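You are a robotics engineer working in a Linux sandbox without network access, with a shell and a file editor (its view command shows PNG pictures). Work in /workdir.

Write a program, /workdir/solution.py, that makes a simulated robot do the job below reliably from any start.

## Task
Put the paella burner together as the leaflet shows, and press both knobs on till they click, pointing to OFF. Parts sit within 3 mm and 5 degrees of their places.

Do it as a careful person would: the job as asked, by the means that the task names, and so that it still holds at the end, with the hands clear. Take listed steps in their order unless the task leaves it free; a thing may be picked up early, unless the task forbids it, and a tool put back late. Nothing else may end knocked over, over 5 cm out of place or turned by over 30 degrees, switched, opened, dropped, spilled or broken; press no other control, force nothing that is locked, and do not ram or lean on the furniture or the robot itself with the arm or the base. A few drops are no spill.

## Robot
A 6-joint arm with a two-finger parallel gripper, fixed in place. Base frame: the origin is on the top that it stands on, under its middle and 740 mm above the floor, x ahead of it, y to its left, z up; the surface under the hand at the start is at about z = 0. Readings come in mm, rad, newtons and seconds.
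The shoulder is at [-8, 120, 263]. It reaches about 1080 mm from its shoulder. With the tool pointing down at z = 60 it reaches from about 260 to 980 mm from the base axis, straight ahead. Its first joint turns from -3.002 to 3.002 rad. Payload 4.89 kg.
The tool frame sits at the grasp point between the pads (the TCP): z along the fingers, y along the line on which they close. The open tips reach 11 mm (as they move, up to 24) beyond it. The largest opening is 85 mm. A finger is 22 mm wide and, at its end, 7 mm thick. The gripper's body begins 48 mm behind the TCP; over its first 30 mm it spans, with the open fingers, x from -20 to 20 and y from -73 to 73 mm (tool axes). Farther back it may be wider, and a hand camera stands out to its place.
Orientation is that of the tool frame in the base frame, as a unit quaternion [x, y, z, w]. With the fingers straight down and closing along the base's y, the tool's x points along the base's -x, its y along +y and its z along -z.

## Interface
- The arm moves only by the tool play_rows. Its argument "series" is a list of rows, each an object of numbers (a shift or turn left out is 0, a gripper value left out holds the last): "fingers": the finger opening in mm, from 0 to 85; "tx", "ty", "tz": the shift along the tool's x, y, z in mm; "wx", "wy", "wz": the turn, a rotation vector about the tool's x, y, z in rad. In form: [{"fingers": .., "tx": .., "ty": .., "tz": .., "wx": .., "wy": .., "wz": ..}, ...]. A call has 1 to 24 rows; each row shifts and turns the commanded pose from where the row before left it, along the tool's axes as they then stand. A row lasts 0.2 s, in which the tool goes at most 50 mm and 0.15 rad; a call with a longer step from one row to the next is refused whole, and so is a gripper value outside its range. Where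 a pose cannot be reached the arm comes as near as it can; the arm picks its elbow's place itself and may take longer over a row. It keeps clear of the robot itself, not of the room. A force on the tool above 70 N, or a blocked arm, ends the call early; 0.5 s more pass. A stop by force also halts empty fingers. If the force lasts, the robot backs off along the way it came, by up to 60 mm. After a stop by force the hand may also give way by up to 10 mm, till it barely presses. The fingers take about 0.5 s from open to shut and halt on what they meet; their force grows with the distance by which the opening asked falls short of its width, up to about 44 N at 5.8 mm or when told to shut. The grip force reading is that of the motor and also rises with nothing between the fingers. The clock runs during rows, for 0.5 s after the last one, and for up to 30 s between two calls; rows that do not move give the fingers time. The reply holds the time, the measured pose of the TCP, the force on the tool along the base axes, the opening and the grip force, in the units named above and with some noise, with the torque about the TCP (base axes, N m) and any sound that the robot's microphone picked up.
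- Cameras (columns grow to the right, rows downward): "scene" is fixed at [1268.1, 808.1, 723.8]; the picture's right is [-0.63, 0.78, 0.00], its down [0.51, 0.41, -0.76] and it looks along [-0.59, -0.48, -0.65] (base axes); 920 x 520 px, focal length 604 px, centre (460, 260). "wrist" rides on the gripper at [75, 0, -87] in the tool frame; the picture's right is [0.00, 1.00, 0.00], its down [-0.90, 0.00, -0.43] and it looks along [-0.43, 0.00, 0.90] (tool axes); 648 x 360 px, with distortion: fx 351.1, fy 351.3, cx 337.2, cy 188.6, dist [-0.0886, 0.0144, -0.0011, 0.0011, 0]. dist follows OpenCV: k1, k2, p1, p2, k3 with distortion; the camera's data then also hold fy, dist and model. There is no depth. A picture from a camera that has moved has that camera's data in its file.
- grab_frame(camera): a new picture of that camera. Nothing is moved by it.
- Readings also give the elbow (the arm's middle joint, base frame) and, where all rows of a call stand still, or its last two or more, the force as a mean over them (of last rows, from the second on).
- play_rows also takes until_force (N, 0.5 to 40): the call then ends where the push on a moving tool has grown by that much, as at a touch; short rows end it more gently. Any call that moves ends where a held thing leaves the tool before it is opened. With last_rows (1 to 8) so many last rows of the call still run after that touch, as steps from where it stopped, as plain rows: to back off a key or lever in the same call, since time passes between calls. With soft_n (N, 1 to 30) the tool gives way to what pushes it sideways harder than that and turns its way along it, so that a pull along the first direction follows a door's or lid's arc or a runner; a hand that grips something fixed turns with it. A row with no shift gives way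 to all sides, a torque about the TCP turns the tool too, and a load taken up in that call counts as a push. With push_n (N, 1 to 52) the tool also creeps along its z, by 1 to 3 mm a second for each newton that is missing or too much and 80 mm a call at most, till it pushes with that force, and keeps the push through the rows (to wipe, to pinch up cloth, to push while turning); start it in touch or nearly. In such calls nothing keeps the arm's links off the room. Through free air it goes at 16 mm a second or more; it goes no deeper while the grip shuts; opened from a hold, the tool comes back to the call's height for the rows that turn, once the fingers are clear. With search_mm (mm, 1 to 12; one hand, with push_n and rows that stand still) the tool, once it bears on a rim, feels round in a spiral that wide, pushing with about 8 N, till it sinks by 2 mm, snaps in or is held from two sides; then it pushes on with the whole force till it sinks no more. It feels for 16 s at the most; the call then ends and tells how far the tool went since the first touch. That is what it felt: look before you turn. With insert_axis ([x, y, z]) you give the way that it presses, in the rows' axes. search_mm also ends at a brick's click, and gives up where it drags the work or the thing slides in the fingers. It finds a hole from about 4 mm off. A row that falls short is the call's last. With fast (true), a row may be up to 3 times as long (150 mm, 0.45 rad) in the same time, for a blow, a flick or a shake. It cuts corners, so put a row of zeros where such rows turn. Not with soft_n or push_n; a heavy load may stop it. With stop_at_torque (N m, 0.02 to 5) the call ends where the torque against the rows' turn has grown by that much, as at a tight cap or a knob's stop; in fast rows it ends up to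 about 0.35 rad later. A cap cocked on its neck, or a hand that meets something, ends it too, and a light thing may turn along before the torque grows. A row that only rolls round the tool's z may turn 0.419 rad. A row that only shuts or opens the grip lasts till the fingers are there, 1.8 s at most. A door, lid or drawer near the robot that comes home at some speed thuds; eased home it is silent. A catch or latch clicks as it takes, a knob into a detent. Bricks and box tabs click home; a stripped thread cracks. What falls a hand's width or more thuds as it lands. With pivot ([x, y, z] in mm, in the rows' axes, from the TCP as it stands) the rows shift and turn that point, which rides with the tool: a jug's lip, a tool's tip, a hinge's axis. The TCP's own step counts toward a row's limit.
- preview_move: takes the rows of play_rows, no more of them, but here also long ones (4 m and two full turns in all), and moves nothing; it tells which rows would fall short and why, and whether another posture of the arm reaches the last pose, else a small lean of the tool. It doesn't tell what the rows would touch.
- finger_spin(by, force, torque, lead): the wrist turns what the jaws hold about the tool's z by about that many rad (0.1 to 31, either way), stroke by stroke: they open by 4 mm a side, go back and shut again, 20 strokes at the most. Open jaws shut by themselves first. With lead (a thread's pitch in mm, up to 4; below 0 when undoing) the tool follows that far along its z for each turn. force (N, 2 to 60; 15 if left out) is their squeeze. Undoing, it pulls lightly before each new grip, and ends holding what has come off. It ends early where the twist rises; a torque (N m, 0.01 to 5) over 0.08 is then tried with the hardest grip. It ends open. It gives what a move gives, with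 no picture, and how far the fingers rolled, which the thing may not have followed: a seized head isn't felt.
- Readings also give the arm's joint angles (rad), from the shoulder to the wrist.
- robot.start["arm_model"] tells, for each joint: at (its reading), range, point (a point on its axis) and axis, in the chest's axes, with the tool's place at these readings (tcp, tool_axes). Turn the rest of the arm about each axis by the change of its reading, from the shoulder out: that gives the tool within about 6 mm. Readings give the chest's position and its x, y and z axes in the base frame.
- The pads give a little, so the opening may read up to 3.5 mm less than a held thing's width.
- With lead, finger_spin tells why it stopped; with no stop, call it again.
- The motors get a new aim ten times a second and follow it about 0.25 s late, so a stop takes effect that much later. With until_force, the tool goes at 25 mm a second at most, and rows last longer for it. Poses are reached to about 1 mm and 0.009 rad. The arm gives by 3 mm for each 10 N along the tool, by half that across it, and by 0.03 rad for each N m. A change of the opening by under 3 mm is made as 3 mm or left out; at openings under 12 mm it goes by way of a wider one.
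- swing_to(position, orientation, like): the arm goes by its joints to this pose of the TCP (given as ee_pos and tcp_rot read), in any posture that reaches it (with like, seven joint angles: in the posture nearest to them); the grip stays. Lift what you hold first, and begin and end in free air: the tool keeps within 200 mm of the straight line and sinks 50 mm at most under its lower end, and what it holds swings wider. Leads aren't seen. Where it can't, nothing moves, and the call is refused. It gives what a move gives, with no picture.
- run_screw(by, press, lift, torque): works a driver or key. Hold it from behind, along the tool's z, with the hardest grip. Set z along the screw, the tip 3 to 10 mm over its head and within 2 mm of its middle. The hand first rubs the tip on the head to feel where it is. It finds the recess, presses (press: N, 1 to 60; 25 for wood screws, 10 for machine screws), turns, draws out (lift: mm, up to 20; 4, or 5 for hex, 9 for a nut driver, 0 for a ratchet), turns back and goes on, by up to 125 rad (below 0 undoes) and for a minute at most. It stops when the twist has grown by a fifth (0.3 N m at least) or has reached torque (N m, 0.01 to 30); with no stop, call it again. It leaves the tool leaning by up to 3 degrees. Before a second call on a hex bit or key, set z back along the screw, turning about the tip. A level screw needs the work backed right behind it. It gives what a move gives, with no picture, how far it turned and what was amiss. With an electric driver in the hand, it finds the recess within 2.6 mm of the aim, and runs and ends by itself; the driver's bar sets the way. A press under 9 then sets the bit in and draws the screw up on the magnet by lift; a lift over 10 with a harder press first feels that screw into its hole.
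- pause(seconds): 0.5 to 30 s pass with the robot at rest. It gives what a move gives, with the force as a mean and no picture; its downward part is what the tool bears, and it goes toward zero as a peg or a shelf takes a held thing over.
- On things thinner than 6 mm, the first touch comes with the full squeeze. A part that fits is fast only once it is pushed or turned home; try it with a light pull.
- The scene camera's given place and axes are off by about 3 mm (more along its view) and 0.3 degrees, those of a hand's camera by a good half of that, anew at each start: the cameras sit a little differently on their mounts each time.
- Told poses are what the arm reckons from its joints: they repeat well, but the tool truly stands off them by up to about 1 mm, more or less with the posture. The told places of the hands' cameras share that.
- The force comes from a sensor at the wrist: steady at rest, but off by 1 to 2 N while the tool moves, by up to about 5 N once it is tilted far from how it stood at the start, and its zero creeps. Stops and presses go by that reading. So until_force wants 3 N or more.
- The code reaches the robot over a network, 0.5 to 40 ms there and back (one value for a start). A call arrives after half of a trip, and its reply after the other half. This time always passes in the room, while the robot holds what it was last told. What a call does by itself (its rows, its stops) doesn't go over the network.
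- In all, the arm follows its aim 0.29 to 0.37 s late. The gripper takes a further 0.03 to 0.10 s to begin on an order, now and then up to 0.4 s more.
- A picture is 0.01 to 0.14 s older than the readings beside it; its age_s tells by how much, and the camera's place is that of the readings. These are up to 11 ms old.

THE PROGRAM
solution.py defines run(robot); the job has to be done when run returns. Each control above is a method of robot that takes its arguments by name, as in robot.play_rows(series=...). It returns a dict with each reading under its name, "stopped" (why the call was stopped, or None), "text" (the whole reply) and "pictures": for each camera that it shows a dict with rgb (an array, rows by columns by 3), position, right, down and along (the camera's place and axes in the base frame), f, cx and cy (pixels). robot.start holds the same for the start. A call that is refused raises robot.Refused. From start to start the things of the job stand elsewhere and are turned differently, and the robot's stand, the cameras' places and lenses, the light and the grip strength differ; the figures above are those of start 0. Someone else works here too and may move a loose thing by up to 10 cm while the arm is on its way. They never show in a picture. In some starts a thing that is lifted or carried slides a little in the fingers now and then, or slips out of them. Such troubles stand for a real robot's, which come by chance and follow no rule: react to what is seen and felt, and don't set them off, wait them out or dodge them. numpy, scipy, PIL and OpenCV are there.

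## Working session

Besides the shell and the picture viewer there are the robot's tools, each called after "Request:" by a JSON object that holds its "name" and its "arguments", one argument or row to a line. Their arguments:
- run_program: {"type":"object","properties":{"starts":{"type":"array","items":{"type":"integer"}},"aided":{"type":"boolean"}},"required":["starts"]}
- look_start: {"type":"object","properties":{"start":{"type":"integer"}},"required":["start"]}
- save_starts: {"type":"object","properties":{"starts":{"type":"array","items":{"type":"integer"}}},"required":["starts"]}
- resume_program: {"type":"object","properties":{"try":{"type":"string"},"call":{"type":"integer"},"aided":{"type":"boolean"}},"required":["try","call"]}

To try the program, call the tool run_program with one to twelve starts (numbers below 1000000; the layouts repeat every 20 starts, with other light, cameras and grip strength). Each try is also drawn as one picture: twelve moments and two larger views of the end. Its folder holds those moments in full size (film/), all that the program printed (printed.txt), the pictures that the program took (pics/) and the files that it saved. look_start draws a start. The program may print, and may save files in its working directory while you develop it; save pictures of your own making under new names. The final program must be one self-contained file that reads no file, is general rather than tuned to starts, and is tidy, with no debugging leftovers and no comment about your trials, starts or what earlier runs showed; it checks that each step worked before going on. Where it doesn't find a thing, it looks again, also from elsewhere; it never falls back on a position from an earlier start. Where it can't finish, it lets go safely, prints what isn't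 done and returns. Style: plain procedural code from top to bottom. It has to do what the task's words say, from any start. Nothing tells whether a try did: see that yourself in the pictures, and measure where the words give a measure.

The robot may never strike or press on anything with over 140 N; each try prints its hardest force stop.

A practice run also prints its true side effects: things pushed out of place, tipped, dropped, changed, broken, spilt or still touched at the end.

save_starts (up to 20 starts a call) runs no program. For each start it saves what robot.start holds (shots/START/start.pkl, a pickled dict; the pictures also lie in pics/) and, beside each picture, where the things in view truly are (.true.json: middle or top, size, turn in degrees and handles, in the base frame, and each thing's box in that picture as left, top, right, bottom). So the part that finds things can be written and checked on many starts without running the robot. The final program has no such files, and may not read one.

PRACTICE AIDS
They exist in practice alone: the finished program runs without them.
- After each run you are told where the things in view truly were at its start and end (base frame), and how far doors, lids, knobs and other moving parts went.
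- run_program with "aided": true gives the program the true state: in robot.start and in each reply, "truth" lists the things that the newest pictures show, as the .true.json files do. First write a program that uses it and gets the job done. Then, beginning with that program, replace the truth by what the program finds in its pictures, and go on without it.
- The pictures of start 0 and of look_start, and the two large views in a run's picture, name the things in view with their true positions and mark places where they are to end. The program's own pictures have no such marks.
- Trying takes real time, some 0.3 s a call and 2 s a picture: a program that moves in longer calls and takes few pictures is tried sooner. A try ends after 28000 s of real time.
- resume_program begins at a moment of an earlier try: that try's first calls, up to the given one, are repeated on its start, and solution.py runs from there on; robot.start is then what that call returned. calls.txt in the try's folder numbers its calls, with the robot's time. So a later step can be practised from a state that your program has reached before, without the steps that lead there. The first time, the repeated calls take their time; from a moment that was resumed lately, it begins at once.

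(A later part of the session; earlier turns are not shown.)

```bash
cd /workdir && cat src/p3*.py
```

```text
# ---------------------------------------------------------------- clearance

ROOMY = 25.0
BULKY = ("leaflet", "wall", "stand", "rice box")


def solids_of(job, without=()):
    """The solids that may hide something on the table."""
    things = [t for t in job["things"] if t["kind"] != "wall" and not any(t is w for w in without)]
    return [s for thing in things for s in placed(SOLIDS[thing["kind"]], thing["T"])]


def obstacles(job, without=None):
    """Surface points of what stands on the table, sorted along x, with a wider margin for what is coarsely known."""
    things = [t for t in job["things"] if t is not without]
    fine, bulky = (np.vstack([apply(t["T"], SKIN[t["kind"]]) for t in things if (t["kind"] in BULKY) == big]) for big in (False, True))
    points = np.vstack([np.c_[fine, np.zeros(len(fine))], np.c_[bulky, np.full(len(bulky), 7.0)]])
    return {"points": points[points[:, 0].argsort()], "for arm": np.vstack([fine[::40], bulky[::3]]),
            "fine": cKDTree(fine), "bulky": cKDTree(bulky)}


def from_segment(points, a, b):
    offsets = points - a
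    offsets -= np.clip(offsets @ (b - a) / ((b - a) @ (b - a)), 0, 1)[:, None] * (b - a)
    return np.sqrt(np.einsum("ij,ij->i", offsets, offsets).min())


@lru_cache(maxsize=None)
def hand_solids(opening):
    return finger_solids(opening) + HAND_BODY


def clearance(room, T, opening, load=None):
    """The least gap left by hand, arm and load (points in the tool's axes) at a tool pose; negative if out of reach."""
    q = joints_for(T)
    if q is None:
        return -100.0
    hand, line = hand_solids(round(opening)), arm_at(q)[1]
    corners = apply(T, np.vstack([s["corners"] for s in hand]))
    gaps = [ROOMY, corners[:, 2].min() + 1, line[5:, 2].min() - 70, 400 * np.r_[q - JOINT_MIN, JOINT_MAX - q].min()]
    low, high = corners.min(0) - ROOMY, corners.max(0) + ROOMY
    near = room["points"][slice(*np.searchsorted(room["points"][:, 0], (low[0], high[0])))]
    near = near[(near[:, 1] > low[1]) & (near[:, 1] < high[1]) & (near[:, 2] > low[2])]
    if len(near):
        local = apply(inv(T), near[:, :3]).T
        gaps += [((s["planes"][:, :3] @ local + s["planes"][:, 3:]).max(0) - near[:, 3]).min() for s in hand]
    if load is not None:
        carried = apply(T, load)
        gaps += [room["fine"].query(carried, distance_upper_bound=ROOMY)[0].min() - 1,
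                 room["bulky"].query(carried, distance_upper_bound=ROOMY)[0].min() - 7, carried[:, 2].min() + 6]
        corners = np.vstack([corners, carried])
    if min(gaps) > 0:
        gaps += [from_segment(corners, line[k], line[k + 1]) - radius for k, radius in ((0, 85), (1, 75), (2, 70), (4, 58))]
        gaps += [from_segment(room["for arm"], line[k], line[k + 1]) - radius for k, radius in ((2, 66), (3, 82), (4, 62), (5, 68), (6, 64))]
    return min(gaps)


def straight(A, B, step=25.0):
    distance, angle = gap(A, B)
    count = int(max(distance / step, angle / (0.004 * step))) + 1
    return [blend(A, B, k / count) for k in range(1, count + 1)]


def ways_across(A, B):
    """Two ways on which the tool turns as it would by the joints: along the straight line, and along the joints' arc."""
    a, b = joints_for(A), joints_for(B)
    count = int(max(np.abs(b - a).max() / 0.12, gap(A, B)[0] / 30)) + 1
    shares = np.arange(1, count + 1) / count
    arc = [arm_at(a + (b - a) * share)[0] for share in shares]
    line = [pose(blend(A, B, share)[:3, 3], P[:3, :3]) for share, P in zip(shares, arc)]
    joints = [a] + [joints_for(P) for P in line]
    return [line, arc] if all(q is not None for q in joints) and np.abs(np.diff(joints, axis=0)).max() < 0.3 else [arc]


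def way_up(room, T, height, opening, load):
    """Poses from T up to a height: straight up or, where that is barred, with a step aside first."""
    needed = np.clip(clearance(room, T, opening, load) - 1, -15, 6)
    for aside in np.vstack([np.zeros(3)] + [circle(30 * k, 8 * k) for k in (1, 2, 3, 4)]):
        low, high = pose(aside) @ T, pose(aside + Z * max(height - T[2, 3], 0)) @ T
        if clearance(room, high, opening, load) > 4:
            way = straight(T, low, 12) + straight(low, high, 15)
            if all(clearance(room, P, opening, load) >= needed for P in way):
                return way
    return None


def free_way(room, A, B, opening, load):
    needed = np.clip(min(clearance(room, P, opening, load) for P in (A, B)) - 1, 3, 18)
    return next((way for way in ways_across(A, B) if all(clearance(room, P, opening, load) >= needed for P in way)), None)


def plan_way(room, start, goal, opening, load=None):
    """Free legs from start to goal, over the lowest height that leaves room; failing that, with a detour."""
    lower, ends = min(start[2, 3], goal[2, 3]), []
    for height in [max(lower, 125)] + [h for h in (150, 175, 210, 260, 320, 380, 440) if h > lower]:
        up, down = way_up(room, start, height, opening, load), way_up(room, goal, height, opening, load)
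        if up and down:
            ends.append((up, down[-1], down[-2::-1] + [goal]))
            across = free_way(room, up[-1], down[-1], opening, load)
            if across:
                return [up, across, ends[-1][2]]
    chance = np.random.default_rng(0)
    for k in range(200 if ends else 0):
        up, above, down = ends[k % len(ends)]
        arc = ways_across(up[-1], above)[-1]
        via = pose(chance.normal(0, 60 + k, 3)) @ arc[chance.integers(len(arc))]
        first = via[2, 3] < 520 and clearance(room, via, opening, load) > 18 and free_way(room, up[-1], via, opening, load)
        second = first and free_way(room, via, above, opening, load)
        if second:
            return [up, first, second, down]
    return None


# ---------------------------------------------------------------- moving

def note(job, reply):
    """Take in the readings of a reply. A held part goes along with the tool, unless the fingers have lost it."""
    job["tool"] = pose(reply["ee_pos"], Rotation.from_quat(reply["tcp_rot"]).as_matrix())
    job["joints"] = np.delete(reply["joint angles"], 2)
    job["opening"] = reply["grip_width"]
    job["snaps"] += "snap" in str(reply.get("heard"))
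    if reply.get("heard") or reply.get("stopped"): debug("      ~", reply["time"], reply.get("heard"), str(reply.get("stopped"))[:70], reply["wrist_force"])
    job["time"], job["reply"] = reply["time"], reply  # debug
    part = job["held"]
    if part is not None:
        part["T"] = job["tool"] @ part["in hand"]
        if job["opening"] < 4 or "left the tool" in str(reply.get("stopped")):
            job["held"] = None
    return reply


def rest(job, seconds=0.5):
    """Wait, and return the mean force on the tool."""
    return np.array(note(job, job["robot"].pause(seconds=seconds))["mean force"])


def paced(poses, pace):
    """Resample a path into rows of at most pace mm that start and end gently."""
    lengths = [max(d / pace, a / min(0.0045 * pace, 0.14), 1e-6) for d, a in map(gap, poses, poses[1:])]
    ends = np.r_[0, np.cumsum(lengths)]
    count = int(ends[-1]) + 1
    speeds = np.r_[0.35, 0.7, np.ones(count - 2), 0.65, 0.3] if count > 2 else np.array([0.4, 1, 0.6] if count > 1 else [1.0])
    reached = np.cumsum(speeds) / speeds.sum() * ends[-1]
    legs = np.minimum(np.searchsorted(ends, reached), len(lengths)) - 1
    return [blend(poses[k], poses[k + 1], (s - ends[k]) / lengths[k]) for k, s in zip(legs, reached)]


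def play(job, rows, **options):
    """Play some rows. The aim, from which the next rows start, is the measured pose after a stop."""
    stopped = note(job, job["robot"].play_rows(series=rows, **options))["stopped"]
    if stopped:
        job["aim"] = job["tool"]
    return stopped


def follow(job, legs, pace=45.0, **options):
    """Move along some lists of poses. Returns whether the move ran to its end."""
    poses = [job["aim"]]
    for leg in legs:
        if max(gap(poses[-1], P)[0] + 100 * gap(poses[-1], P)[1] for P in leg) > 0.05:
            poses += paced([poses[-1]] + leg, pace)
    steps = [inv(A) @ B for A, B in zip(poses, poses[1:])]
    rows = [dict(zip(("tx", "ty", "tz", "wx", "wy", "wz"), map(float, np.r_[S[:3, 3], rotvec(S)]))) for S in steps]
    for first in range(0, len(rows), 24):
        job["aim"] = poses[min(first + 24, len(rows))]
        if play(job, rows[first:first + 24], **options):
            return False
        if gap(job["aim"], job["tool"])[0] > 30:
            debug("      ~ fell short", job["aim"], job["tool"])
            rest(job)
            job["aim"] = job["tool"]
            return False
    return True


def glide(job, goal, pace=20.0, **options):
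    return follow(job, [[goal]], pace, **options)


def set_fingers(job, opening):
    play(job, [{"fingers": float(opening)}])
    rest(job)


def load_of(job):
    held = job["held"]
    return None if held is None else apply(held["in hand"], SKIN[held["kind"]][::3])


def travel(job, goal):
    """Go to a pose through free air. Returns whether the hand got there."""
    load = load_of(job)
    way = plan_way(obstacles(job, job["held"]), job["aim"], goal, job["opening"], load)
    if way is None: debug("      ~ no way", job["aim"], goal)
    return way is not None and follow(job, way, 45 if load is None else 32)


# ---------------------------------------------------------------- looking

def look(job):
    """A picture from the hand's camera, taken at rest. The aim is drawn towards where the tool has settled."""
    rest(job)
    distance, angle = gap(job["aim"], job["tool"])
    job["aim"] = blend(job["aim"], job["tool"], np.clip(max(distance / 2, angle / 0.02), 0.35, 1))
    picture = job["robot"].grab_frame(camera="wrist")["pictures"]["wrist"]
    view = make_view(picture, placed(finger_solids(job["opening"], 1.2), job["tool"]) + arm_solids(job["joints"])[:4])
    return dict(view, T=view["T"] @ job["mount"])


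def look_from_afar(job):
    picture = job["robot"].grab_frame(camera="scene")["pictures"]["scene"]
    view = make_view(picture, placed(hand_solids(round(job["opening"])), job["tool"]) + arm_solids(job["joints"]))
    return dict(view, T=view["T"] @ job["scene mount"])


def vantage(target, distance, bearing, slant):
    """The tool pose that shows a target above the fingers, along a line that is slant off the vertical."""
    axes = turn(Z * bearing) @ turn(-Y * (slant - 17 * DEG)) @ np.diag([-1.0, 1, -1])
    return pose(target - axes @ apply(CAMERA, distance * unit(np.array([0, -0.15, 1]))), axes)


def look_at(job, target, distance, slant, earlier=(), bearings=()):
    """Picture a target from about this distance and slant, from another side than in the earlier views."""
    room, options = obstacles(job, job["held"]), []
    for stretch in (1, 1.25, 1.6, 0.8):
        for lean in (0, -12, 12, 24, -24):
            for way in every(20):
                T = vantage(target, distance * stretch, way, slant + lean * DEG)
                q = joints_for(T)
                if q is not None and T[2, 3] > 100:
                    sight = unit(apply(T, CAMERA[:3, 3]) - target)
                    alike = sum(max(0, 0.55 - norm(sight - unit(v["T"][:3, 3] - target))) for v in earlier)
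                    off = min((abs(wrap(way - bearing)) for bearing in bearings), default=0)
                    options.append((3 * abs(stretch - 1) + abs(lean) / 20 + 6 * alike + 1.5 * off + 0.2 * norm(q - job["joints"]), T, q))
    barred = []
    for _, T, q in sorted(options, key=lambda o: o[0]):
        if len(barred) < 6 and all(norm(q[:3] - b[:3]) > 0.2 for b in barred) and clearance(room, T, job["opening"], load_of(job)) > 18:
            if travel(job, T):
                if job["held"] is None and job["opening"] < 75 and clearance(room, T, 85) > 8:
                    set_fingers(job, 85)
                return [look(job)]
            barred.append(q)
    return []
```

```bash
cd /workdir && cat src/p4*.py
```

```text
# ---------------------------------------------------------------- what things look like

def frame_template():
    spokes = [turn(Z * k * 120 * DEG).T for k in range(3)]
    return (marks("dark", 0.45, np.vstack([grid(range(15, 140, 15), [0], [48]) @ s for s in spokes]))
            + marks("dark", 0.15, np.vstack([grid([150], [0], (24, 72)) @ s for s in spokes]))
            + marks("dark", -0.15, np.vstack([grid(range(40, 140, 20), (-28, 28), [48]) @ s for s in spokes[1:]]))
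            + marks("white", 0.25, grid((184, 212, 240), (-47, -15, 15, 47), [66])))


def leaflet_template():
    face = np.vstack([grid(range(-200, 201, 40), [3], [6]), [(x, 0.537 * z, z) for x in (-202, 202) for z in (30, 60, 120, 180, 240)]])
    return (marks("white", 0.5, face) + marks("wood", 0.3, grid(range(-200, 201, 40), [-10], [0]))
            + marks("wood", 0.2, grid((-222, 222), (-6, 2), [0])))


def holder_template():
    edges = np.vstack([grid([-50], range(-60, 61, 10), [30]), grid(range(-40, 41, 10), (-68, 68), [30]), grid((42, 50), range(-60, 61, 20), [54])])
    return (marks("dark", 0.25, grid((-33, -27), (-48, -42, -3, 3, 42, 48), [30]))
            + marks("dark", -0.1, grid((-43, -30, -17), (-60, -22, 22, 60), [30]))
            + marks("wood", 0.1, grid((0, 25), (-60, -22, 22, 60), [30])) + marks("edge", 0.3, edges)
            + marks("dim", 0.15, border(48, 66, 12, 12)) + marks("dim", -0.1, border(66, 84, 0, 12)))


def ring_template(name, T):
    radius = RADIUS[name]
    beside = np.vstack([circle(radius - 17, 12), circle(radius + 17, 12)])
    return marks("red", 0.6, apply(T, circle(radius, 24) + 30 * Z)) + marks("red", -0.4, apply(T, beside + 30 * Z))


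def dark_template(kind, T, core, white=()):
    """A black part in pose T: dark at its core, and not dark a little way outside its plan."""
    core, body = apply(T, core), apply(T, SKIN[kind])
    outside = (core[:, None] + np.vstack([circle(r, 8) for r in (10, 15, 20)])).reshape(-1, 3)
    away = cKDTree(body[:, :2]).query(outside[:, :2])[0]
    outside = outside[(away > 5) & (away < 11)]
    outside = outside[np.unique(np.round(outside[:, :2] / 11), axis=0, return_index=True)[1]]
    spot = 0.2 if len(white) else 0
    return (marks("dark", 0.55 - spot / 2, core) + marks("dark", spot / 2 - 0.45, outside)
            + (marks("white", spot, apply(T, white)) if spot else []))


def support_template(T):
    core = np.vstack([grid([0], [0], (-18, -9)), grid((-3, 3), (-3, 3), (4, 16, 29)), grid(range(14, 50, 10), [0], (22, 30)),
                      grid(range(53, 84, 7), [0], [30])])
    return dark_template("support", T, core)


def knob_template(T):
    core = np.vstack([circle(11, 8)[1:] + 5 * Z, grid((-9, -3), [0], [20])])
    return dark_template("knob", T, core, [(4, -1, 24), (4, 1, 24), (8, 0, 24)] if T[2, 2] > 0.9 else ())


# The ways in which a part may rest, each with its template. The first three need nothing but the table.
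ON_SIDE = [pose((0, 0, 8), turn(Y * 2.9 * DEG) @ turn(X * side * 90 * DEG)) for side in (1, -1)]
RESTS = {"support": ON_SIDE + [pose((0, 0, 22.8), turn(Y * 32 * DEG)), pose((0, 0, 30)), pose((0, 0, -18)),
                               pose((0, 0, 34), turn(X * np.pi)), pose((0, 0, 8), turn(-Y * 90 * DEG))],
         "knob": [np.eye(4)] + [pose((0, 0, 16.3), turn(Y * side * 92.9 * DEG)) for side in (1, -1)]
         + [pose((0, 0, 16.9), turn(X * side * 118.6 * DEG)) for side in (1, -1)] + [pose((0, 0, 24), turn(X * np.pi))],
         "small ring": [np.eye(4)], "large ring": [np.eye(4)]}
TEMPLATES = {"support": [support_template(T) for T in RESTS["support"]], "knob": [knob_template(T) for T in RESTS["knob"]],
             "frame": [frame_template()], "leaflet": [leaflet_template()], "holder": [holder_template()],
             "small ring": [ring_template("small ring", np.eye(4))], "large ring": [ring_template("large ring", np.eye(4))],
             "table": [marks("wood", 0.6, np.vstack([border(635, 335, 0, 50), border(400, 150, 0, 100)]))
                       + marks("wood", -0.4, border(670, 370, 0, 50))],
             "rice box": [marks("white", 0.3, grid((-35, 0, 35), (-15, 15), (72, 150))) + marks("wood", 0.15, grid((-40, 0, 40), [-50], [0]))
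                          + marks("red", 0.25, grid(range(-40, 41, 20), [-32], [12])) + marks("wood", 0.1, grid((-75, 75), [-30], [0]))
                          + marks("wood", -0.2, grid((-35, 0, 35), (-15, 15), [12]))]}


# ---------------------------------------------------------------- finding things

def middle_of(thing):
    return apply(thing["T"], SKIN[thing["kind"]].mean(0))


def things_of(job, kind):
    return [thing for thing in job["things"] if thing["kind"] == kind]


def seat_pose(job, kind, seat):
    return job["frame"]["T"] @ SEATS[kind][seat]


def free_seats(job, kind):
    return [seat for seat in range(len(SEATS[kind])) if all(t.get("seat") != seat for t in things_of(job, kind))]


def peg_offsets(part, target):
    """How far each of a part's pegs is from its place, in the target's axes."""
    return apply(inv(target) @ part["T"], PEGS[part["kind"]]) - PEGS[part["kind"]]


def seat_of(job, part):
    """The seat that a part has entered with all its pegs, or None."""
    kind = part["kind"]
    for seat in range(len(SEATS[kind])):
        target = seat_pose(job, kind, seat)
        offsets, angles = peg_offsets(part, target), rotvec(inv(target) @ part["T"])
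        if (norm(offsets[:, :2], axis=1).max() < 2.5 and -3 < offsets[:, 2].max() < DEPTH[kind] - 2.5
                and abs(angles[2]) < 4 * DEG and norm(angles[:2]) < 7 * DEG):
            return seat
    return None


def seen_values(views, maps, points, solids):
    """The sum of the maps' values at some points over all views that show them, and the number of those views."""
    total, count = np.zeros(len(points)), np.zeros(len(points))
    for view, image in zip(views, maps):
        seen = in_sight(view, points, solids)
        total, count = total + seen * sample(image, project(view, points)[None])[0], count + seen
    return total, count


def flame_hole_turn(name, T, views, others):
    """The small turn that lays a ring's flame holes on those in the views, and how clearly they show."""
    holes, angles = FLAME_HOLES[name], every(0.25)
    scene, darkness, total, count = placed(SOLIDS[name], T) + others, [], 0, 0
    for view in views:
        red = cv2.GaussianBlur(view["rgb"][..., 0].astype(np.float32), (0, 0), 0.6)
        darkness.append(1 - red / np.maximum(cv2.morphologyEx(red, cv2.MORPH_CLOSE, np.ones((11, 11))), 1))
    for side in (-1, 1):
        row = circle(RADIUS[name] + side * 4.3, len(angles)) + 38.6 * Z
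        values, seen = seen_values(views, darkness, apply(T, row), scene)
        values -= seen * values.sum() / max(seen.sum(), 1)
        total, count = total - side * (values * np.exp(1j * holes * angles)).sum(), count + seen.sum()
    return np.angle(total) / holes, abs(total) / max(count, 200)


def spigot_turn(name, T, views, others):
    """Of the turns that keep the flame holes in place, the one that shows brass at the spigot, and its lead over the next."""
    turns = every(360 / FLAME_HOLES[name])[:FLAME_HOLES[name]]
    spigot = np.vstack([circle(8, 12) + (*SPIGOT[name], z) for z in (3, 7, 11, 15)])
    tube, brass, scores = placed(SOLIDS[name][:-3], T) + others, [], []
    for view in views:
        level = np.log(cv2.GaussianBlur(view["rgb"].astype(np.float32), (0, 0), 0.7) + 8)
        yellow = level[..., 1] - level[..., 2]
        brass.append(ramp(yellow - np.median(yellow[colour_maps(view)["wood"] > 0]), 0.3, 0.8).astype(np.float32))
    values, seen = seen_values(views, brass, np.vstack([apply(T @ flat_pose(0, 0, 0, a), spigot) for a in turns]), tube)
    scores = values.reshape(len(turns), -1).sum(1) / (seen.reshape(len(turns), -1).sum(1) + 8)
    return turns[scores.argmax()], np.diff(np.sort(scores)[-2:])[0]


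def colour_share(kind, T, views, others):
    """How much of a part's visible surface has the part's colour."""
    maps = [colour_maps(view)["red" if kind in RADIUS else "dark"] for view in views]
    points = apply(T, SKIN[kind][::max(len(SKIN[kind]) // 400, 1)])
    values, seen = seen_values(views, maps, points, placed(SOLIDS[kind], T) + others)
    return 0.5 + 0.5 * values.sum() / (seen.sum() + 5)


def candidates(kind, views, area, others, count, guesses=()):
    """Fitted (quality, pose) of the parts of a kind in an area, the best first, none inside another."""
    cell = np.clip(min(view["T"][2, 3] for view in views) / 170, 1.5, 3)
    yaws = every({"support": 5, "knob": 15}.get(kind, 360))
    found = search(views, TEMPLATES[kind], area, cell, yaws, others, count + 1, 25)
    guesses = list(guesses) + [T @ RESTS[kind][n] for score, n, T in found[:7 * count] if score > 0.45]
    best = []
    for quality, T in sorted((refine(kind, T, views, others) for T in guesses), key=lambda f: -f[0]):
        body = cKDTree(apply(T, SKIN[kind])[:, :2])
        if all((body.query(apply(B, SKIN[kind][::9])[:, :2])[0] < 2).mean() < 0.3 for _, B in best):
            best.append((quality, T))
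    return best


def tumbled(kind, views, area, others):
    """Quality and pose of the best fit of a part that lies at any slant and height, as after a fall onto something."""
    if kind == "support":
        template, turns = support_template, [turn(Y * pitch * DEG) @ turn(X * roll) for pitch in range(-60, 61, 20) for roll in every(45)]
    elif kind == "knob":
        template, turns = knob_template, [turn(Y * tilt * DEG) @ turn(Z * spin) for tilt in range(0, 181, 30) for spin in every(45)]
    else:
        template, turns = partial(ring_template, kind), [turn(Y * tilt * DEG) for tilt in range(0, 41, 8)]
    rests = [pose(Z * (height - (SKIN[kind] @ R[2]).min()), R) for R in turns for height in range(0, 97, 16)]
    masks = others if kind in RADIUS else [s for s in others if s["paint"] not in ("red", "white")]
    found = search(views, [template(T) for T in rests], area, 3, every(10 if kind == "support" else 20), masks)
    fits = [refine(kind, T @ rests[n], views, others, reaches=(12, *REACHES)) for _, n, T in found[:40]]
    centre = SKIN[kind].mean(0)
    place = apply(max(fits, key=lambda f: f[0])[1], centre)
    for R in [turn(Z * yaw) @ rest[:3, :3] for rest in RESTS[kind] for yaw in every(30)]:
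        fits.append(refine(kind, pose(place - R @ centre, R), views, others, reaches=(12, *REACHES)))
    return max(fits, key=lambda f: f[0])


def table_area(job, margin=0):
    return apply(job["table"], border(650 + margin, 350 + margin, 0, 10))


def move_frame(job, T):
    """The parts that sit on the frame go along with it."""
    change = T @ inv(job["frame"]["T"])
    for thing in job["things"]:
        if thing is job["frame"] or "seat" in thing:
            thing["T"] = change @ thing["T"]


def track_frame(job, views, slack=1.5):
    """Correct the frame's pose from some views. Returns whether they show it about where it was."""
    frame, sigma = job["frame"], np.array([slack, slack, 0.03, 2e-4, 2e-4, slack / 200])
    T, share, _ = fit("frame", frame["T"], views, solids_of(job, [frame]), sigma)
    debug("    frame", share, inv(frame["T"]) @ T)
    if share > 0.5:
        move_frame(job, T)
    return share > 0.5


def find_frame(job, views, area):
    others = solids_of(job, [t for t in job["things"] if t["kind"] not in BULKY and t is not job["held"]])
    found = raised(search(views, TEMPLATES["frame"], area, 4, every(2), others)[0][2], job["frame"]["T"][2, 3])
    guesses = [job["frame"]["T"]] + [found @ flat_pose(0, 0, 0, yaw) for yaw in every(120)]
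    T, share, _ = max((fit("frame", guess, views, others, ON_TABLE) for guess in guesses), key=lambda f: f[1])
    debug("  find frame", share, T)
    if share > 0.42:
        move_frame(job, T)
    return share > 0.42


def locate_frame(job):
    """Find the frame near where it was or, failing that, anywhere on the table."""
    frame = job["frame"]
    views = look_at(job, apply(frame["T"], (60, 0, 50)), 480, 8 * DEG)
    return bool(views and find_frame(job, views, around(frame["T"][:3, 3], 150))) or find_frame(job, sweep(job), table_area(job))


def measure_frame(job):
    """Locate the frame and measure it from close by. Returns the views, or none if they don't show it."""
    views = []
    if locate_frame(job):
        for x, distance, slant in ((170, 250, 25), (30, 340, 25)):
            views += look_at(job, apply(job["frame"]["T"], (x, 0, 60)), distance, slant * DEG, views)
    return views if views and track_frame(job, views, 6) else []


def find_rice_box(job, views):
    job["things"] = [t for t in job["things"] if t["kind"] != "rice box"]
    score, _, T = search(views, TEMPLATES["rice box"], table_area(job, -40), 6, every(10), solids_of(job))[0]
    debug("  rice", score, T)
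    if score > 0.6:
        job["things"].append({"kind": "rice box", "T": T})


def find_furniture(job):
    """The table, the wall, the leaflet, the rice box and the frame, roughly, from the fixed camera."""
    views, stand = [look_from_afar(job)], SOLIDS["stand"]
    table = search(views, TEMPLATES["table"], around(np.zeros(2), 800), 12, every(2, 180))[0][2]
    leaflet = search(views, TEMPLATES["leaflet"], apply(table, border(400, 230, 0, 10)), 6, every(2), stand)[0][2]
    job["table"] = table if leaflet[:3, 1] @ table[:3, 1] > 0 else table @ flat_pose(0, 0, 0, np.pi)
    job["frame"] = {"kind": "frame", "T": search(views, TEMPLATES["frame"], table_area(job), 5, every(3), stand)[0][2]}
    job["things"] = [{"kind": "stand", "T": np.eye(4)}, {"kind": "leaflet", "T": leaflet},
                     {"kind": "wall", "T": job["table"]}, job["frame"]]
    find_rice_box(job, views)


def sweep(job):
    """Pictures from high above: along the table and, with the camera turned, back again. Each sweep has other stops."""
    toward = np.sign(apply(inv(job["table"]), job["tool"][:3, 3])[0]) or 1
    shift, slant = (((0, 0), 8), ((-70, -90), 20), ((50, 70), 0))[job["sweeps"] % 3]
    job["sweeps"] += 1
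    views = []
    for x, y, across in [(x, -90, 0) for x in range(480, -481, -240)] + [(x, -170, 90) for x in (-330, 0, 330)]:
        bearing = heading(job["table"][:3, 0]) + across * DEG
        target = apply(job["table"], (toward * x + shift[0], y + shift[1], 0))
        views += look_at(job, target, 520, slant * DEG, bearings=(bearing, bearing + np.pi))
    return views


def calibrate(job):
    """Find how the hand's camera truly sits, from views all round the frame. Returns whether they agree."""
    frame, views = job["frame"], []
    for k, (x, distance, slant) in enumerate(((170, 200, 15), (20, 260, 40), (170, 210, 38), (20, 260, 15), (100, 300, 5), (100, 230, 30))):
        views += look_at(job, apply(frame["T"], (x, 0, 50)), distance, slant * DEG, bearings=[heading(frame["T"][:3, 3]) + (k - 2.5) * 60 * DEG])
    T, share, mount = fit("frame", raised(frame["T"], TABLE_TOP - frame["T"][2, 3]), views, solids_of(job, [frame]),
                          np.array([8, 8, 0.001, 0.003, 0.003, 0.1]), reaches=(12, *REACHES, 1.5), calibrate=True)
    debug("calibrate", len(views), share, T, mount)
    if share < 0.7 or len(views) < 4:
        return False
    move_frame(job, T)
    job["mount"] = job["mount"] @ mount
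    return True


def calibrated_afar(job):
    """A picture from the fixed camera, whose pose is corrected by the frame in it."""
    view = look_from_afar(job)
    _, share, mount = fit("frame", job["frame"]["T"], [view], solids_of(job, [job["frame"]]), np.full(6, 1e-4), calibrate=True)
    debug("    scene", share, mount)
    if share > 0.7:
        job["scene mount"], view["T"] = job["scene mount"] @ mount, view["T"] @ mount
    return view


def find_loose_things(job, views):
    """List anew all that lies about on the table."""
    job["things"] = [t for t in job["things"] if t["kind"] in BULKY + ("frame",) or "seat" in t]
    leaflet = things_of(job, "leaflet")[0]
    leaflet["T"] = search(views, TEMPLATES["leaflet"], around(leaflet["T"][:3, 3], 110), 3, every(1), SOLIDS["stand"])[0][2]
    find_rice_box(job, views + [calibrated_afar(job)])
    for kind in ("large ring", "small ring", "knob", "support"):
        seats = [seat_pose(job, kind, seat) for seat in free_seats(job, kind)]
        found = candidates(kind, views, table_area(job, 25), solids_of(job), len(seats), seats) if seats else []
        for quality, T in found[:len(seats) + 1]: debug("  found", kind, quality, T)
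        job["things"] += [{"kind": kind, "T": T, "setbacks": 0, "presses": 0} for quality, T in found[:len(seats)] if quality > 0.3]
    score, _, T = search(views, TEMPLATES["holder"], table_area(job), 3, every(4), solids_of(job))[0]
    debug("  holder", score, T)
    if score > 0.2:
        job["things"].append({"kind": "holder", "T": fit("holder", T, views, solids_of(job), ON_TABLE)[0]})


def refine(kind, T, views, others, sigma=LOOSE, axes=None, reaches=REACHES):
    """The quality of a part's fit and its fitted pose. A ring's turn comes from its flame holes."""
    if kind in RADIUS and axes is None:
        sigma = np.r_[sigma[:5], 1e-4]
    fitted, share, _ = fit(kind, T, views, others, sigma, axes, reaches)
    if kind in RADIUS:
        fine, clearness = flame_hole_turn(kind, fitted, views, others)
        fitted = fitted @ flat_pose(0, 0, 0, fine if clearness > 0.008 else 0)
    return share * colour_share(kind, fitted, views, others), fitted


def locate(job, part, views, reach):
    """Update a part's pose from close views. Returns whether it is clearly there."""
    others = solids_of(job, [part])
    found = [refine(part["kind"], part["T"], views, others)]
    if found[0][0] < 0.7:
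        found = candidates(part["kind"], views, around(middle_of(part), reach), others, 1, [found[0][1]])
    debug("  locate", part["kind"], len(views), *found[0], [round(q, 2) for q, _ in found[1:]])
    if found[0][0] > 0.45:
        part["T"] = found[0][1]
    return found[0][0] > 0.45


def inspect(job, part):
    """Look at a part closely from two or more sides. Returns the views if its pose is now well known, else none."""
    kind = part["kind"]
    distance = {"large ring": 330, "small ring": 230}.get(kind, 200)
    for height, reach in ((distance + 40, 160), (480, 320)):
        views = look_at(job, middle_of(part), height, 12 * DEG)
        if views and locate(job, part, views, reach):
            break
    else:
        return []
    for _ in range(4):
        views += look_at(job, middle_of(part), distance, 38 * DEG, views)
        if len(views) < 2 or not locate(job, part, views, 90):
            return []
        if kind not in RADIUS or seat_of(job, part) is not None:
            return views
        others = solids_of(job, [part])
        clearness = flame_hole_turn(kind, part["T"], views, others)[1]
        coarse, lead = spigot_turn(kind, part["T"], views, others)
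        part["T"] = part["T"] @ flat_pose(0, 0, 0, coarse)
        debug("  ring turn", clearness, lead, part["T"])
        if clearness > 0.008 and lead > 0.15:
            return views
    return []


def find_fallen(job, part):
    """Search from three sides for a part that is not in any of its usual poses. Returns whether it was found."""
    target, views = np.r_[middle_of(part)[:2], 40], []
    for slant in (10, 32, 32):
        views += look_at(job, target, 400 if part["kind"] in RADIUS else 300, slant * DEG, views)
    if len(views) < 2:
        return False
    track_frame(job, views)
    quality, T = tumbled(part["kind"], views, around(target, 150), solids_of(job, [part]))
    debug("  fallen", quality, T)
    if quality > 0.45:
        part["T"] = T
    return quality > 0.45
```

```bash
cd /workdir && cat src/p5*.py
```

```text
# ---------------------------------------------------------------- grips

def grips_at(tip, closing, pointing, width, cost, inserts=True, aside=(0, 0, 0)):
    """The two grips whose fingertips end at a point of a part, coming in a little aside; T is the tool in the part's axes."""
    return [{"T": pose(tip - fingertip(width) * pointing, np.c_[np.cross(y, pointing), y, pointing]),
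             "width": width, "cost": cost, "inserts": inserts, "aside": aside} for y in (closing, -closing)]


def ring_grips(name):
    """A round tube turns between the pads, so they take in a leg as well; only the light ring can do without."""
    grips = []
    for leg, cost in zip(PEGS[name], (0, 2, 2)):
        for lean in np.array([0, 14, -14, 28, -28]) * DEG:
            for height, extra in ((10, 0), (14, 3)):
                grips += grips_at(leg + height * Z, unit(leg), -turn(unit(leg) * lean) @ Z, 18, cost + extra + 4 * abs(lean))
    for out in circle(1, 12) if name == "small ring" else []:
        for along, across in ((0, 0), (25, 0), (-25, 0), (0, 20), (0, -20), (0, 40), (0, -40)):
            lean = turn(out * along * DEG) @ turn(np.cross(Z, out) * across * DEG)
            grips += grips_at(RADIUS[name] * out + 30 * Z - 13 * lean @ Z, lean @ out, -lean @ Z, 20, 4 + abs(along + across) / 20, False)
    return grips


def knob_grips():
    grips = []
    for lean in np.arange(-165, 181, 15) * DEG:
        for closing, width, cost in ((Y, 12.4, 0), (X, 31, 2)):
            pointing = -turn(closing * lean) @ Z
            if abs(lean) < 50 * DEG:
                grips += grips_at(Z * (9 + 11 * abs(np.sin(lean))), closing, pointing, width, cost + 3 * abs(lean))
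            else:
                grips += grips_at(Z * 18 + 5 * pointing, closing, pointing, width, cost + 3, False)
                grips += grips_at(Z * 5 + 6 * pointing, closing, pointing, 32, 6, False)
    return grips


def support_grips():
    grips = []
    for lean in np.arange(-60, 61, 15) * DEG:
        pointing = -turn(Y * lean) @ Z
        for x, z, cost in [(2, 21, 0), (2, 33, 2)] + [(11, 24, 2)] * int(lean > 20 * DEG):
            grips += grips_at(np.array([x, 0, z]) + 12 * pointing, Y, pointing, 16, cost + abs(lean))
    for lean in np.array([-150, -120, -90, 90, 120, 150, 180]) * DEG:
        pointing = -turn(Y * lean) @ Z
        grips += grips_at(np.array([0, 0, 17]) + 8 * pointing, Y, pointing, 16, 3, False)
    for up in (Y, -Y):
        for lean in np.arange(-40, 61, 10) * DEG:
            # Along the arm, on the head: the fingers pass just under the arm and end just over the table.
            pointing, across = -np.cos(lean) * up - np.sin(lean) * Z, np.cos(lean) * Z - np.sin(lean) * up
            offset = 18.2 * np.cos(lean) - 4 * abs(np.sin(lean)) - 12.5
            depth = (6 - offset * np.sin(lean) - 11 * abs(np.sin(lean))) / np.cos(lean)
            grips += grips_at(offset * across + depth * pointing, X, pointing, 16, 2 + 2 * abs(lean - 40 * DEG), lean > 25 * DEG, -3 * Z)
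        for lean in np.array([0, 20, -20, 40, -40]) * DEG:
            pointing, rise = -np.cos(lean) * up + np.sin(lean) * X, 11 * abs(np.sin(lean))
            grips += grips_at(np.array([30, 0, 26.1]) + (rise - 4.5) * up, Z, pointing, 15.8, 2 + 4 * abs(lean), False)
            grips += grips_at(np.array([8 * np.sin(lean), 0, 5]) + (rise - 6) * up, Z, pointing, 58, 4 + 2 * abs(lean), False)
    return grips


def passes_part(kind, grip):
    """Whether the open hand stays off the part itself."""
    local = apply(inv(grip["T"]), SKIN[kind])
    return all((local @ s["planes"][:, :3].T + s["planes"][:, 3]).max(1).min() > 0.8 for s in hand_solids(round(grip["width"]) + 8))


GRIPS = {"small ring": ring_grips("small ring"), "large ring": ring_grips("large ring"), "support": support_grips(), "knob": knob_grips()}
GRIPS = {kind: [g for g in grips if passes_part(kind, g)] for kind, grips in GRIPS.items()}
STAND_OFF = 55.0


# ---------------------------------------------------------------- planning a move

def access(room, kind, T, grip):
    """Cost and opening for a grip on a part at T, or None. The hand comes and goes along its fingers, and rises shut."""
    tool = T @ grip["T"]
    if tool[2, 2] > -0.4 or any(clearance(room, raised(tool, up), grip["width"]) < 1.2 for up in (0, DEPTH[kind] + 8)):
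        return None
    best = None
    for spare, cost in ((16, 0), (8, 0.7)):
        opening = grip["width"] + spare
        near, *further = (clearance(room, tool @ pose(-Z * back), opening) for back in (0, 14, 32, STAND_OFF))
        cost += 3 / max(near, 1) + 8 / max(further[-1], 1) + 2 * (1 + tool[2, 2]) + 3 * max(0.7 - joints_for(tool)[2], 0)
        if min(near, *further) >= 1.2 and further[-1] > 5 and (best is None or cost < best["cost"]):
            best = {"cost": cost, "opening": opening, "short": 0}
    return best


def seating(room, kind, target, grip):
    """As access, for setting a part into a seat; where the fingers need the room, it is let go a little short."""
    if grip["inserts"] and clearance(room, raised(target, DEPTH[kind] + 35) @ grip["T"], grip["width"]) > 6:
        for short in {"knob": [0], "support": [0, 7, 9, 11, 13]}.get(kind, [0, 3, 4.5, 5.5]):
            way = access(room, kind, raised(target, short), grip)
            if way:
                return dict(way, cost=way["cost"] + short / 5, short=short)
    return None


def room_around(job, room, spots):
    """How far some spots on the table are from the things on it and from its edge."""
    edge = ((650, 350) - np.abs(apply(inv(job["table"]), spots)[:, :2])).min(1) - 30
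    return np.minimum(cKDTree(room["points"][room["points"][:, 2] < 130, :2]).query(spots[:, :2])[0], edge)


def stopovers(job, part, room):
    """For each of some free spots on the table, the best first: the poses in which a part can lie there, with their costs."""
    kind, here = part["kind"], middle_of(part)
    centre = SKIN[kind].mean(0)
    spots = np.vstack([apply(job["table"], grid(range(-600, 601, 30), range(-300, 301, 30), [12])), (*here[:2], 12)])
    free = room_around(job, room, spots) - norm(SKIN[kind] - centre, axis=1).max()
    costs = norm(spots - here, axis=1) / 250 + np.abs(norm(spots, axis=1) - 560) / 150 + 40 / np.clip(free, 1, 70)
    for _ in range(6):
        k = costs.argmin()
        if free[k] > 12 and np.isfinite(costs[k]):
            poses = [flat_pose(0, 0, TABLE_TOP, yaw) @ rest for rest in RESTS[kind][:3 if kind == "support" else None] for yaw in every(30)]
            yield [(pose((spots[k] - apply(T, centre)) * (1, 1, 0)) @ T, costs[k] + 3 * (0.5 < T[2, 2] < 0.9)) for T in poses]
        costs[norm(spots - spots[k], axis=1) < 80] = np.inf


def first_feasible(part, room, moves):
    """The cheapest of some moves for which there is a way from the part to its target."""
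    kind, barred = part["kind"], []
    for move in sorted(moves, key=lambda m: m["cost"]):
        grip = move["grip"]
        if len(barred) < 8 and sum(grip is g for g in barred) < 2:
            start, goal = raised(part["T"], DEPTH[kind] + 8) @ grip["T"], raised(move["target"], DEPTH[kind] + 35) @ grip["T"]
            if plan_way(room, start, goal, grip["width"], apply(inv(grip["T"]), SKIN[kind][::3])):
                return move
            barred.append(grip)
    return None


def cost_table(ways):
    return np.array([[way["cost"] if way else np.inf for way in row] for row in ways])


def plan_move(job, part):
    """The next move of a part: to a seat or, where no one grip will do for that, to a pose on the table that leads on."""
    kind, room, grips = part["kind"], obstacles(job, part), GRIPS[part["kind"]]
    prices = np.array([grip["cost"] + 2 * sum(grip is g for g in job["failed grips"]) for grip in grips])
    takes = {k: {"grip": grip, "taking": way, "cost": prices[k] + way["cost"]}
             for k, grip in enumerate(grips) for way in [access(room, kind, part["T"], grip)] if way}
    seats = {seat: seat_pose(job, kind, seat) for seat in free_seats(job, kind)}
    move = first_feasible(part, room, [dict(take, seat=seat, target=T, leaving=way, cost=take["cost"] + way["cost"])
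                                       for seat, T in seats.items() for take in takes.values()
                                       for way in [seating(room, kind, T, take["grip"])] if way])
    if move or not takes:
        return move
    to_seat = cost_table([[seating(room, kind, T, grip) for grip in grips] for T in seats.values()]).min(0)
    stops, ways = [], []
    for poses in stopovers(job, part, room):
        stops += poses
        ways += [[access(room, kind, T, grip) for grip in grips] for T, _ in poses]
        table, remaining = cost_table(ways), to_seat
        for _ in range(3):
            # What is left to do from each stop, and with each grip, allowing for one more change of grip each time.
            onward = np.array([cost + 8 for _, cost in stops]) + (table + prices + remaining).min(1)
            remaining = np.minimum(to_seat, (table + onward[:, None]).min(0))
        move = first_feasible(part, room, [dict(take, seat=None, target=T, leaving=ways[n][k], cost=take["cost"] + table[n, k] + onward[n])
                                           for n, (T, _) in enumerate(stops) for k, take in takes.items()
                                           if np.isfinite(table[n, k] + onward[n])])
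        if move:
            return move
    return None


def plan_push(job, part):
    """Tool poses from and to which the shut fingers push a part to a roomier place, or None."""
    kind, room, whole, centre = part["kind"], obstacles(job, part), obstacles(job), middle_of(part)
    body, shifts = apply(part["T"], SKIN[kind][::3]), []
    for direction in circle(1, 16):
        gaps = [min(room[key].query(body + d * direction)[0].min() for key in ("fine", "bulky")) for d in range(0, 101, 10)]
        shifts += [10 * k * direction for k in (4, 7, 10) if min(gaps[:k + 1]) > min(gaps[0] - 1.5, 4)]
    spots = centre + np.reshape(shifts, (-1, 3))
    free = room_around(job, room, spots)
    within_reach = np.array([any(access(room, kind, pose(shift) @ part["T"], grip) for grip in GRIPS[kind]) for shift in shifts])
    costs = np.abs(norm(spots[:, :2], axis=1) - 560) / 5 - np.minimum(free, RADIUS.get(kind, 30) + 80) - 100 * within_reach
    leans = [np.eye(3)] + [turn(axis * lean * DEG) for lean in (25, 45) for axis in circle(1, 8)]
    for k in [k for k in costs.argsort() if free[k] > 15][:14]:
        direction, offsets = unit(shifts[k]), body - centre
        lane = np.abs(offsets @ np.cross(Z, direction)) < 18
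        behind = 30 - RADIUS[kind] if kind in RADIUS else 17 - (offsets[lane] @ direction).min(initial=0)
        for R in [lean @ turn(Z * yaw) @ turn(Y * np.pi) for lean in leans for yaw in every(45)]:
            height = max(centre[2] - 15, body[:, 2].min() + 3 + 11 * norm(R[:2, 2]))
            start = pose((*(centre - behind * direction)[:2], height), R) @ pose(-Z * fingertip(0))
            end = pose(shifts[k]) @ start
            if (all(clearance(whole, start @ pose(-Z * back), 0) > 1.5 + back / 12 for back in (0, 14, 32, STAND_OFF))
                    and all(clearance(room, P, 0) > 2 for P in straight(start, end, 10) + straight(end, end @ pose(-Z * STAND_OFF)))
                    and plan_way(whole, job["aim"], start @ pose(-Z * STAND_OFF), 0)):
                return start, end
    return None
```

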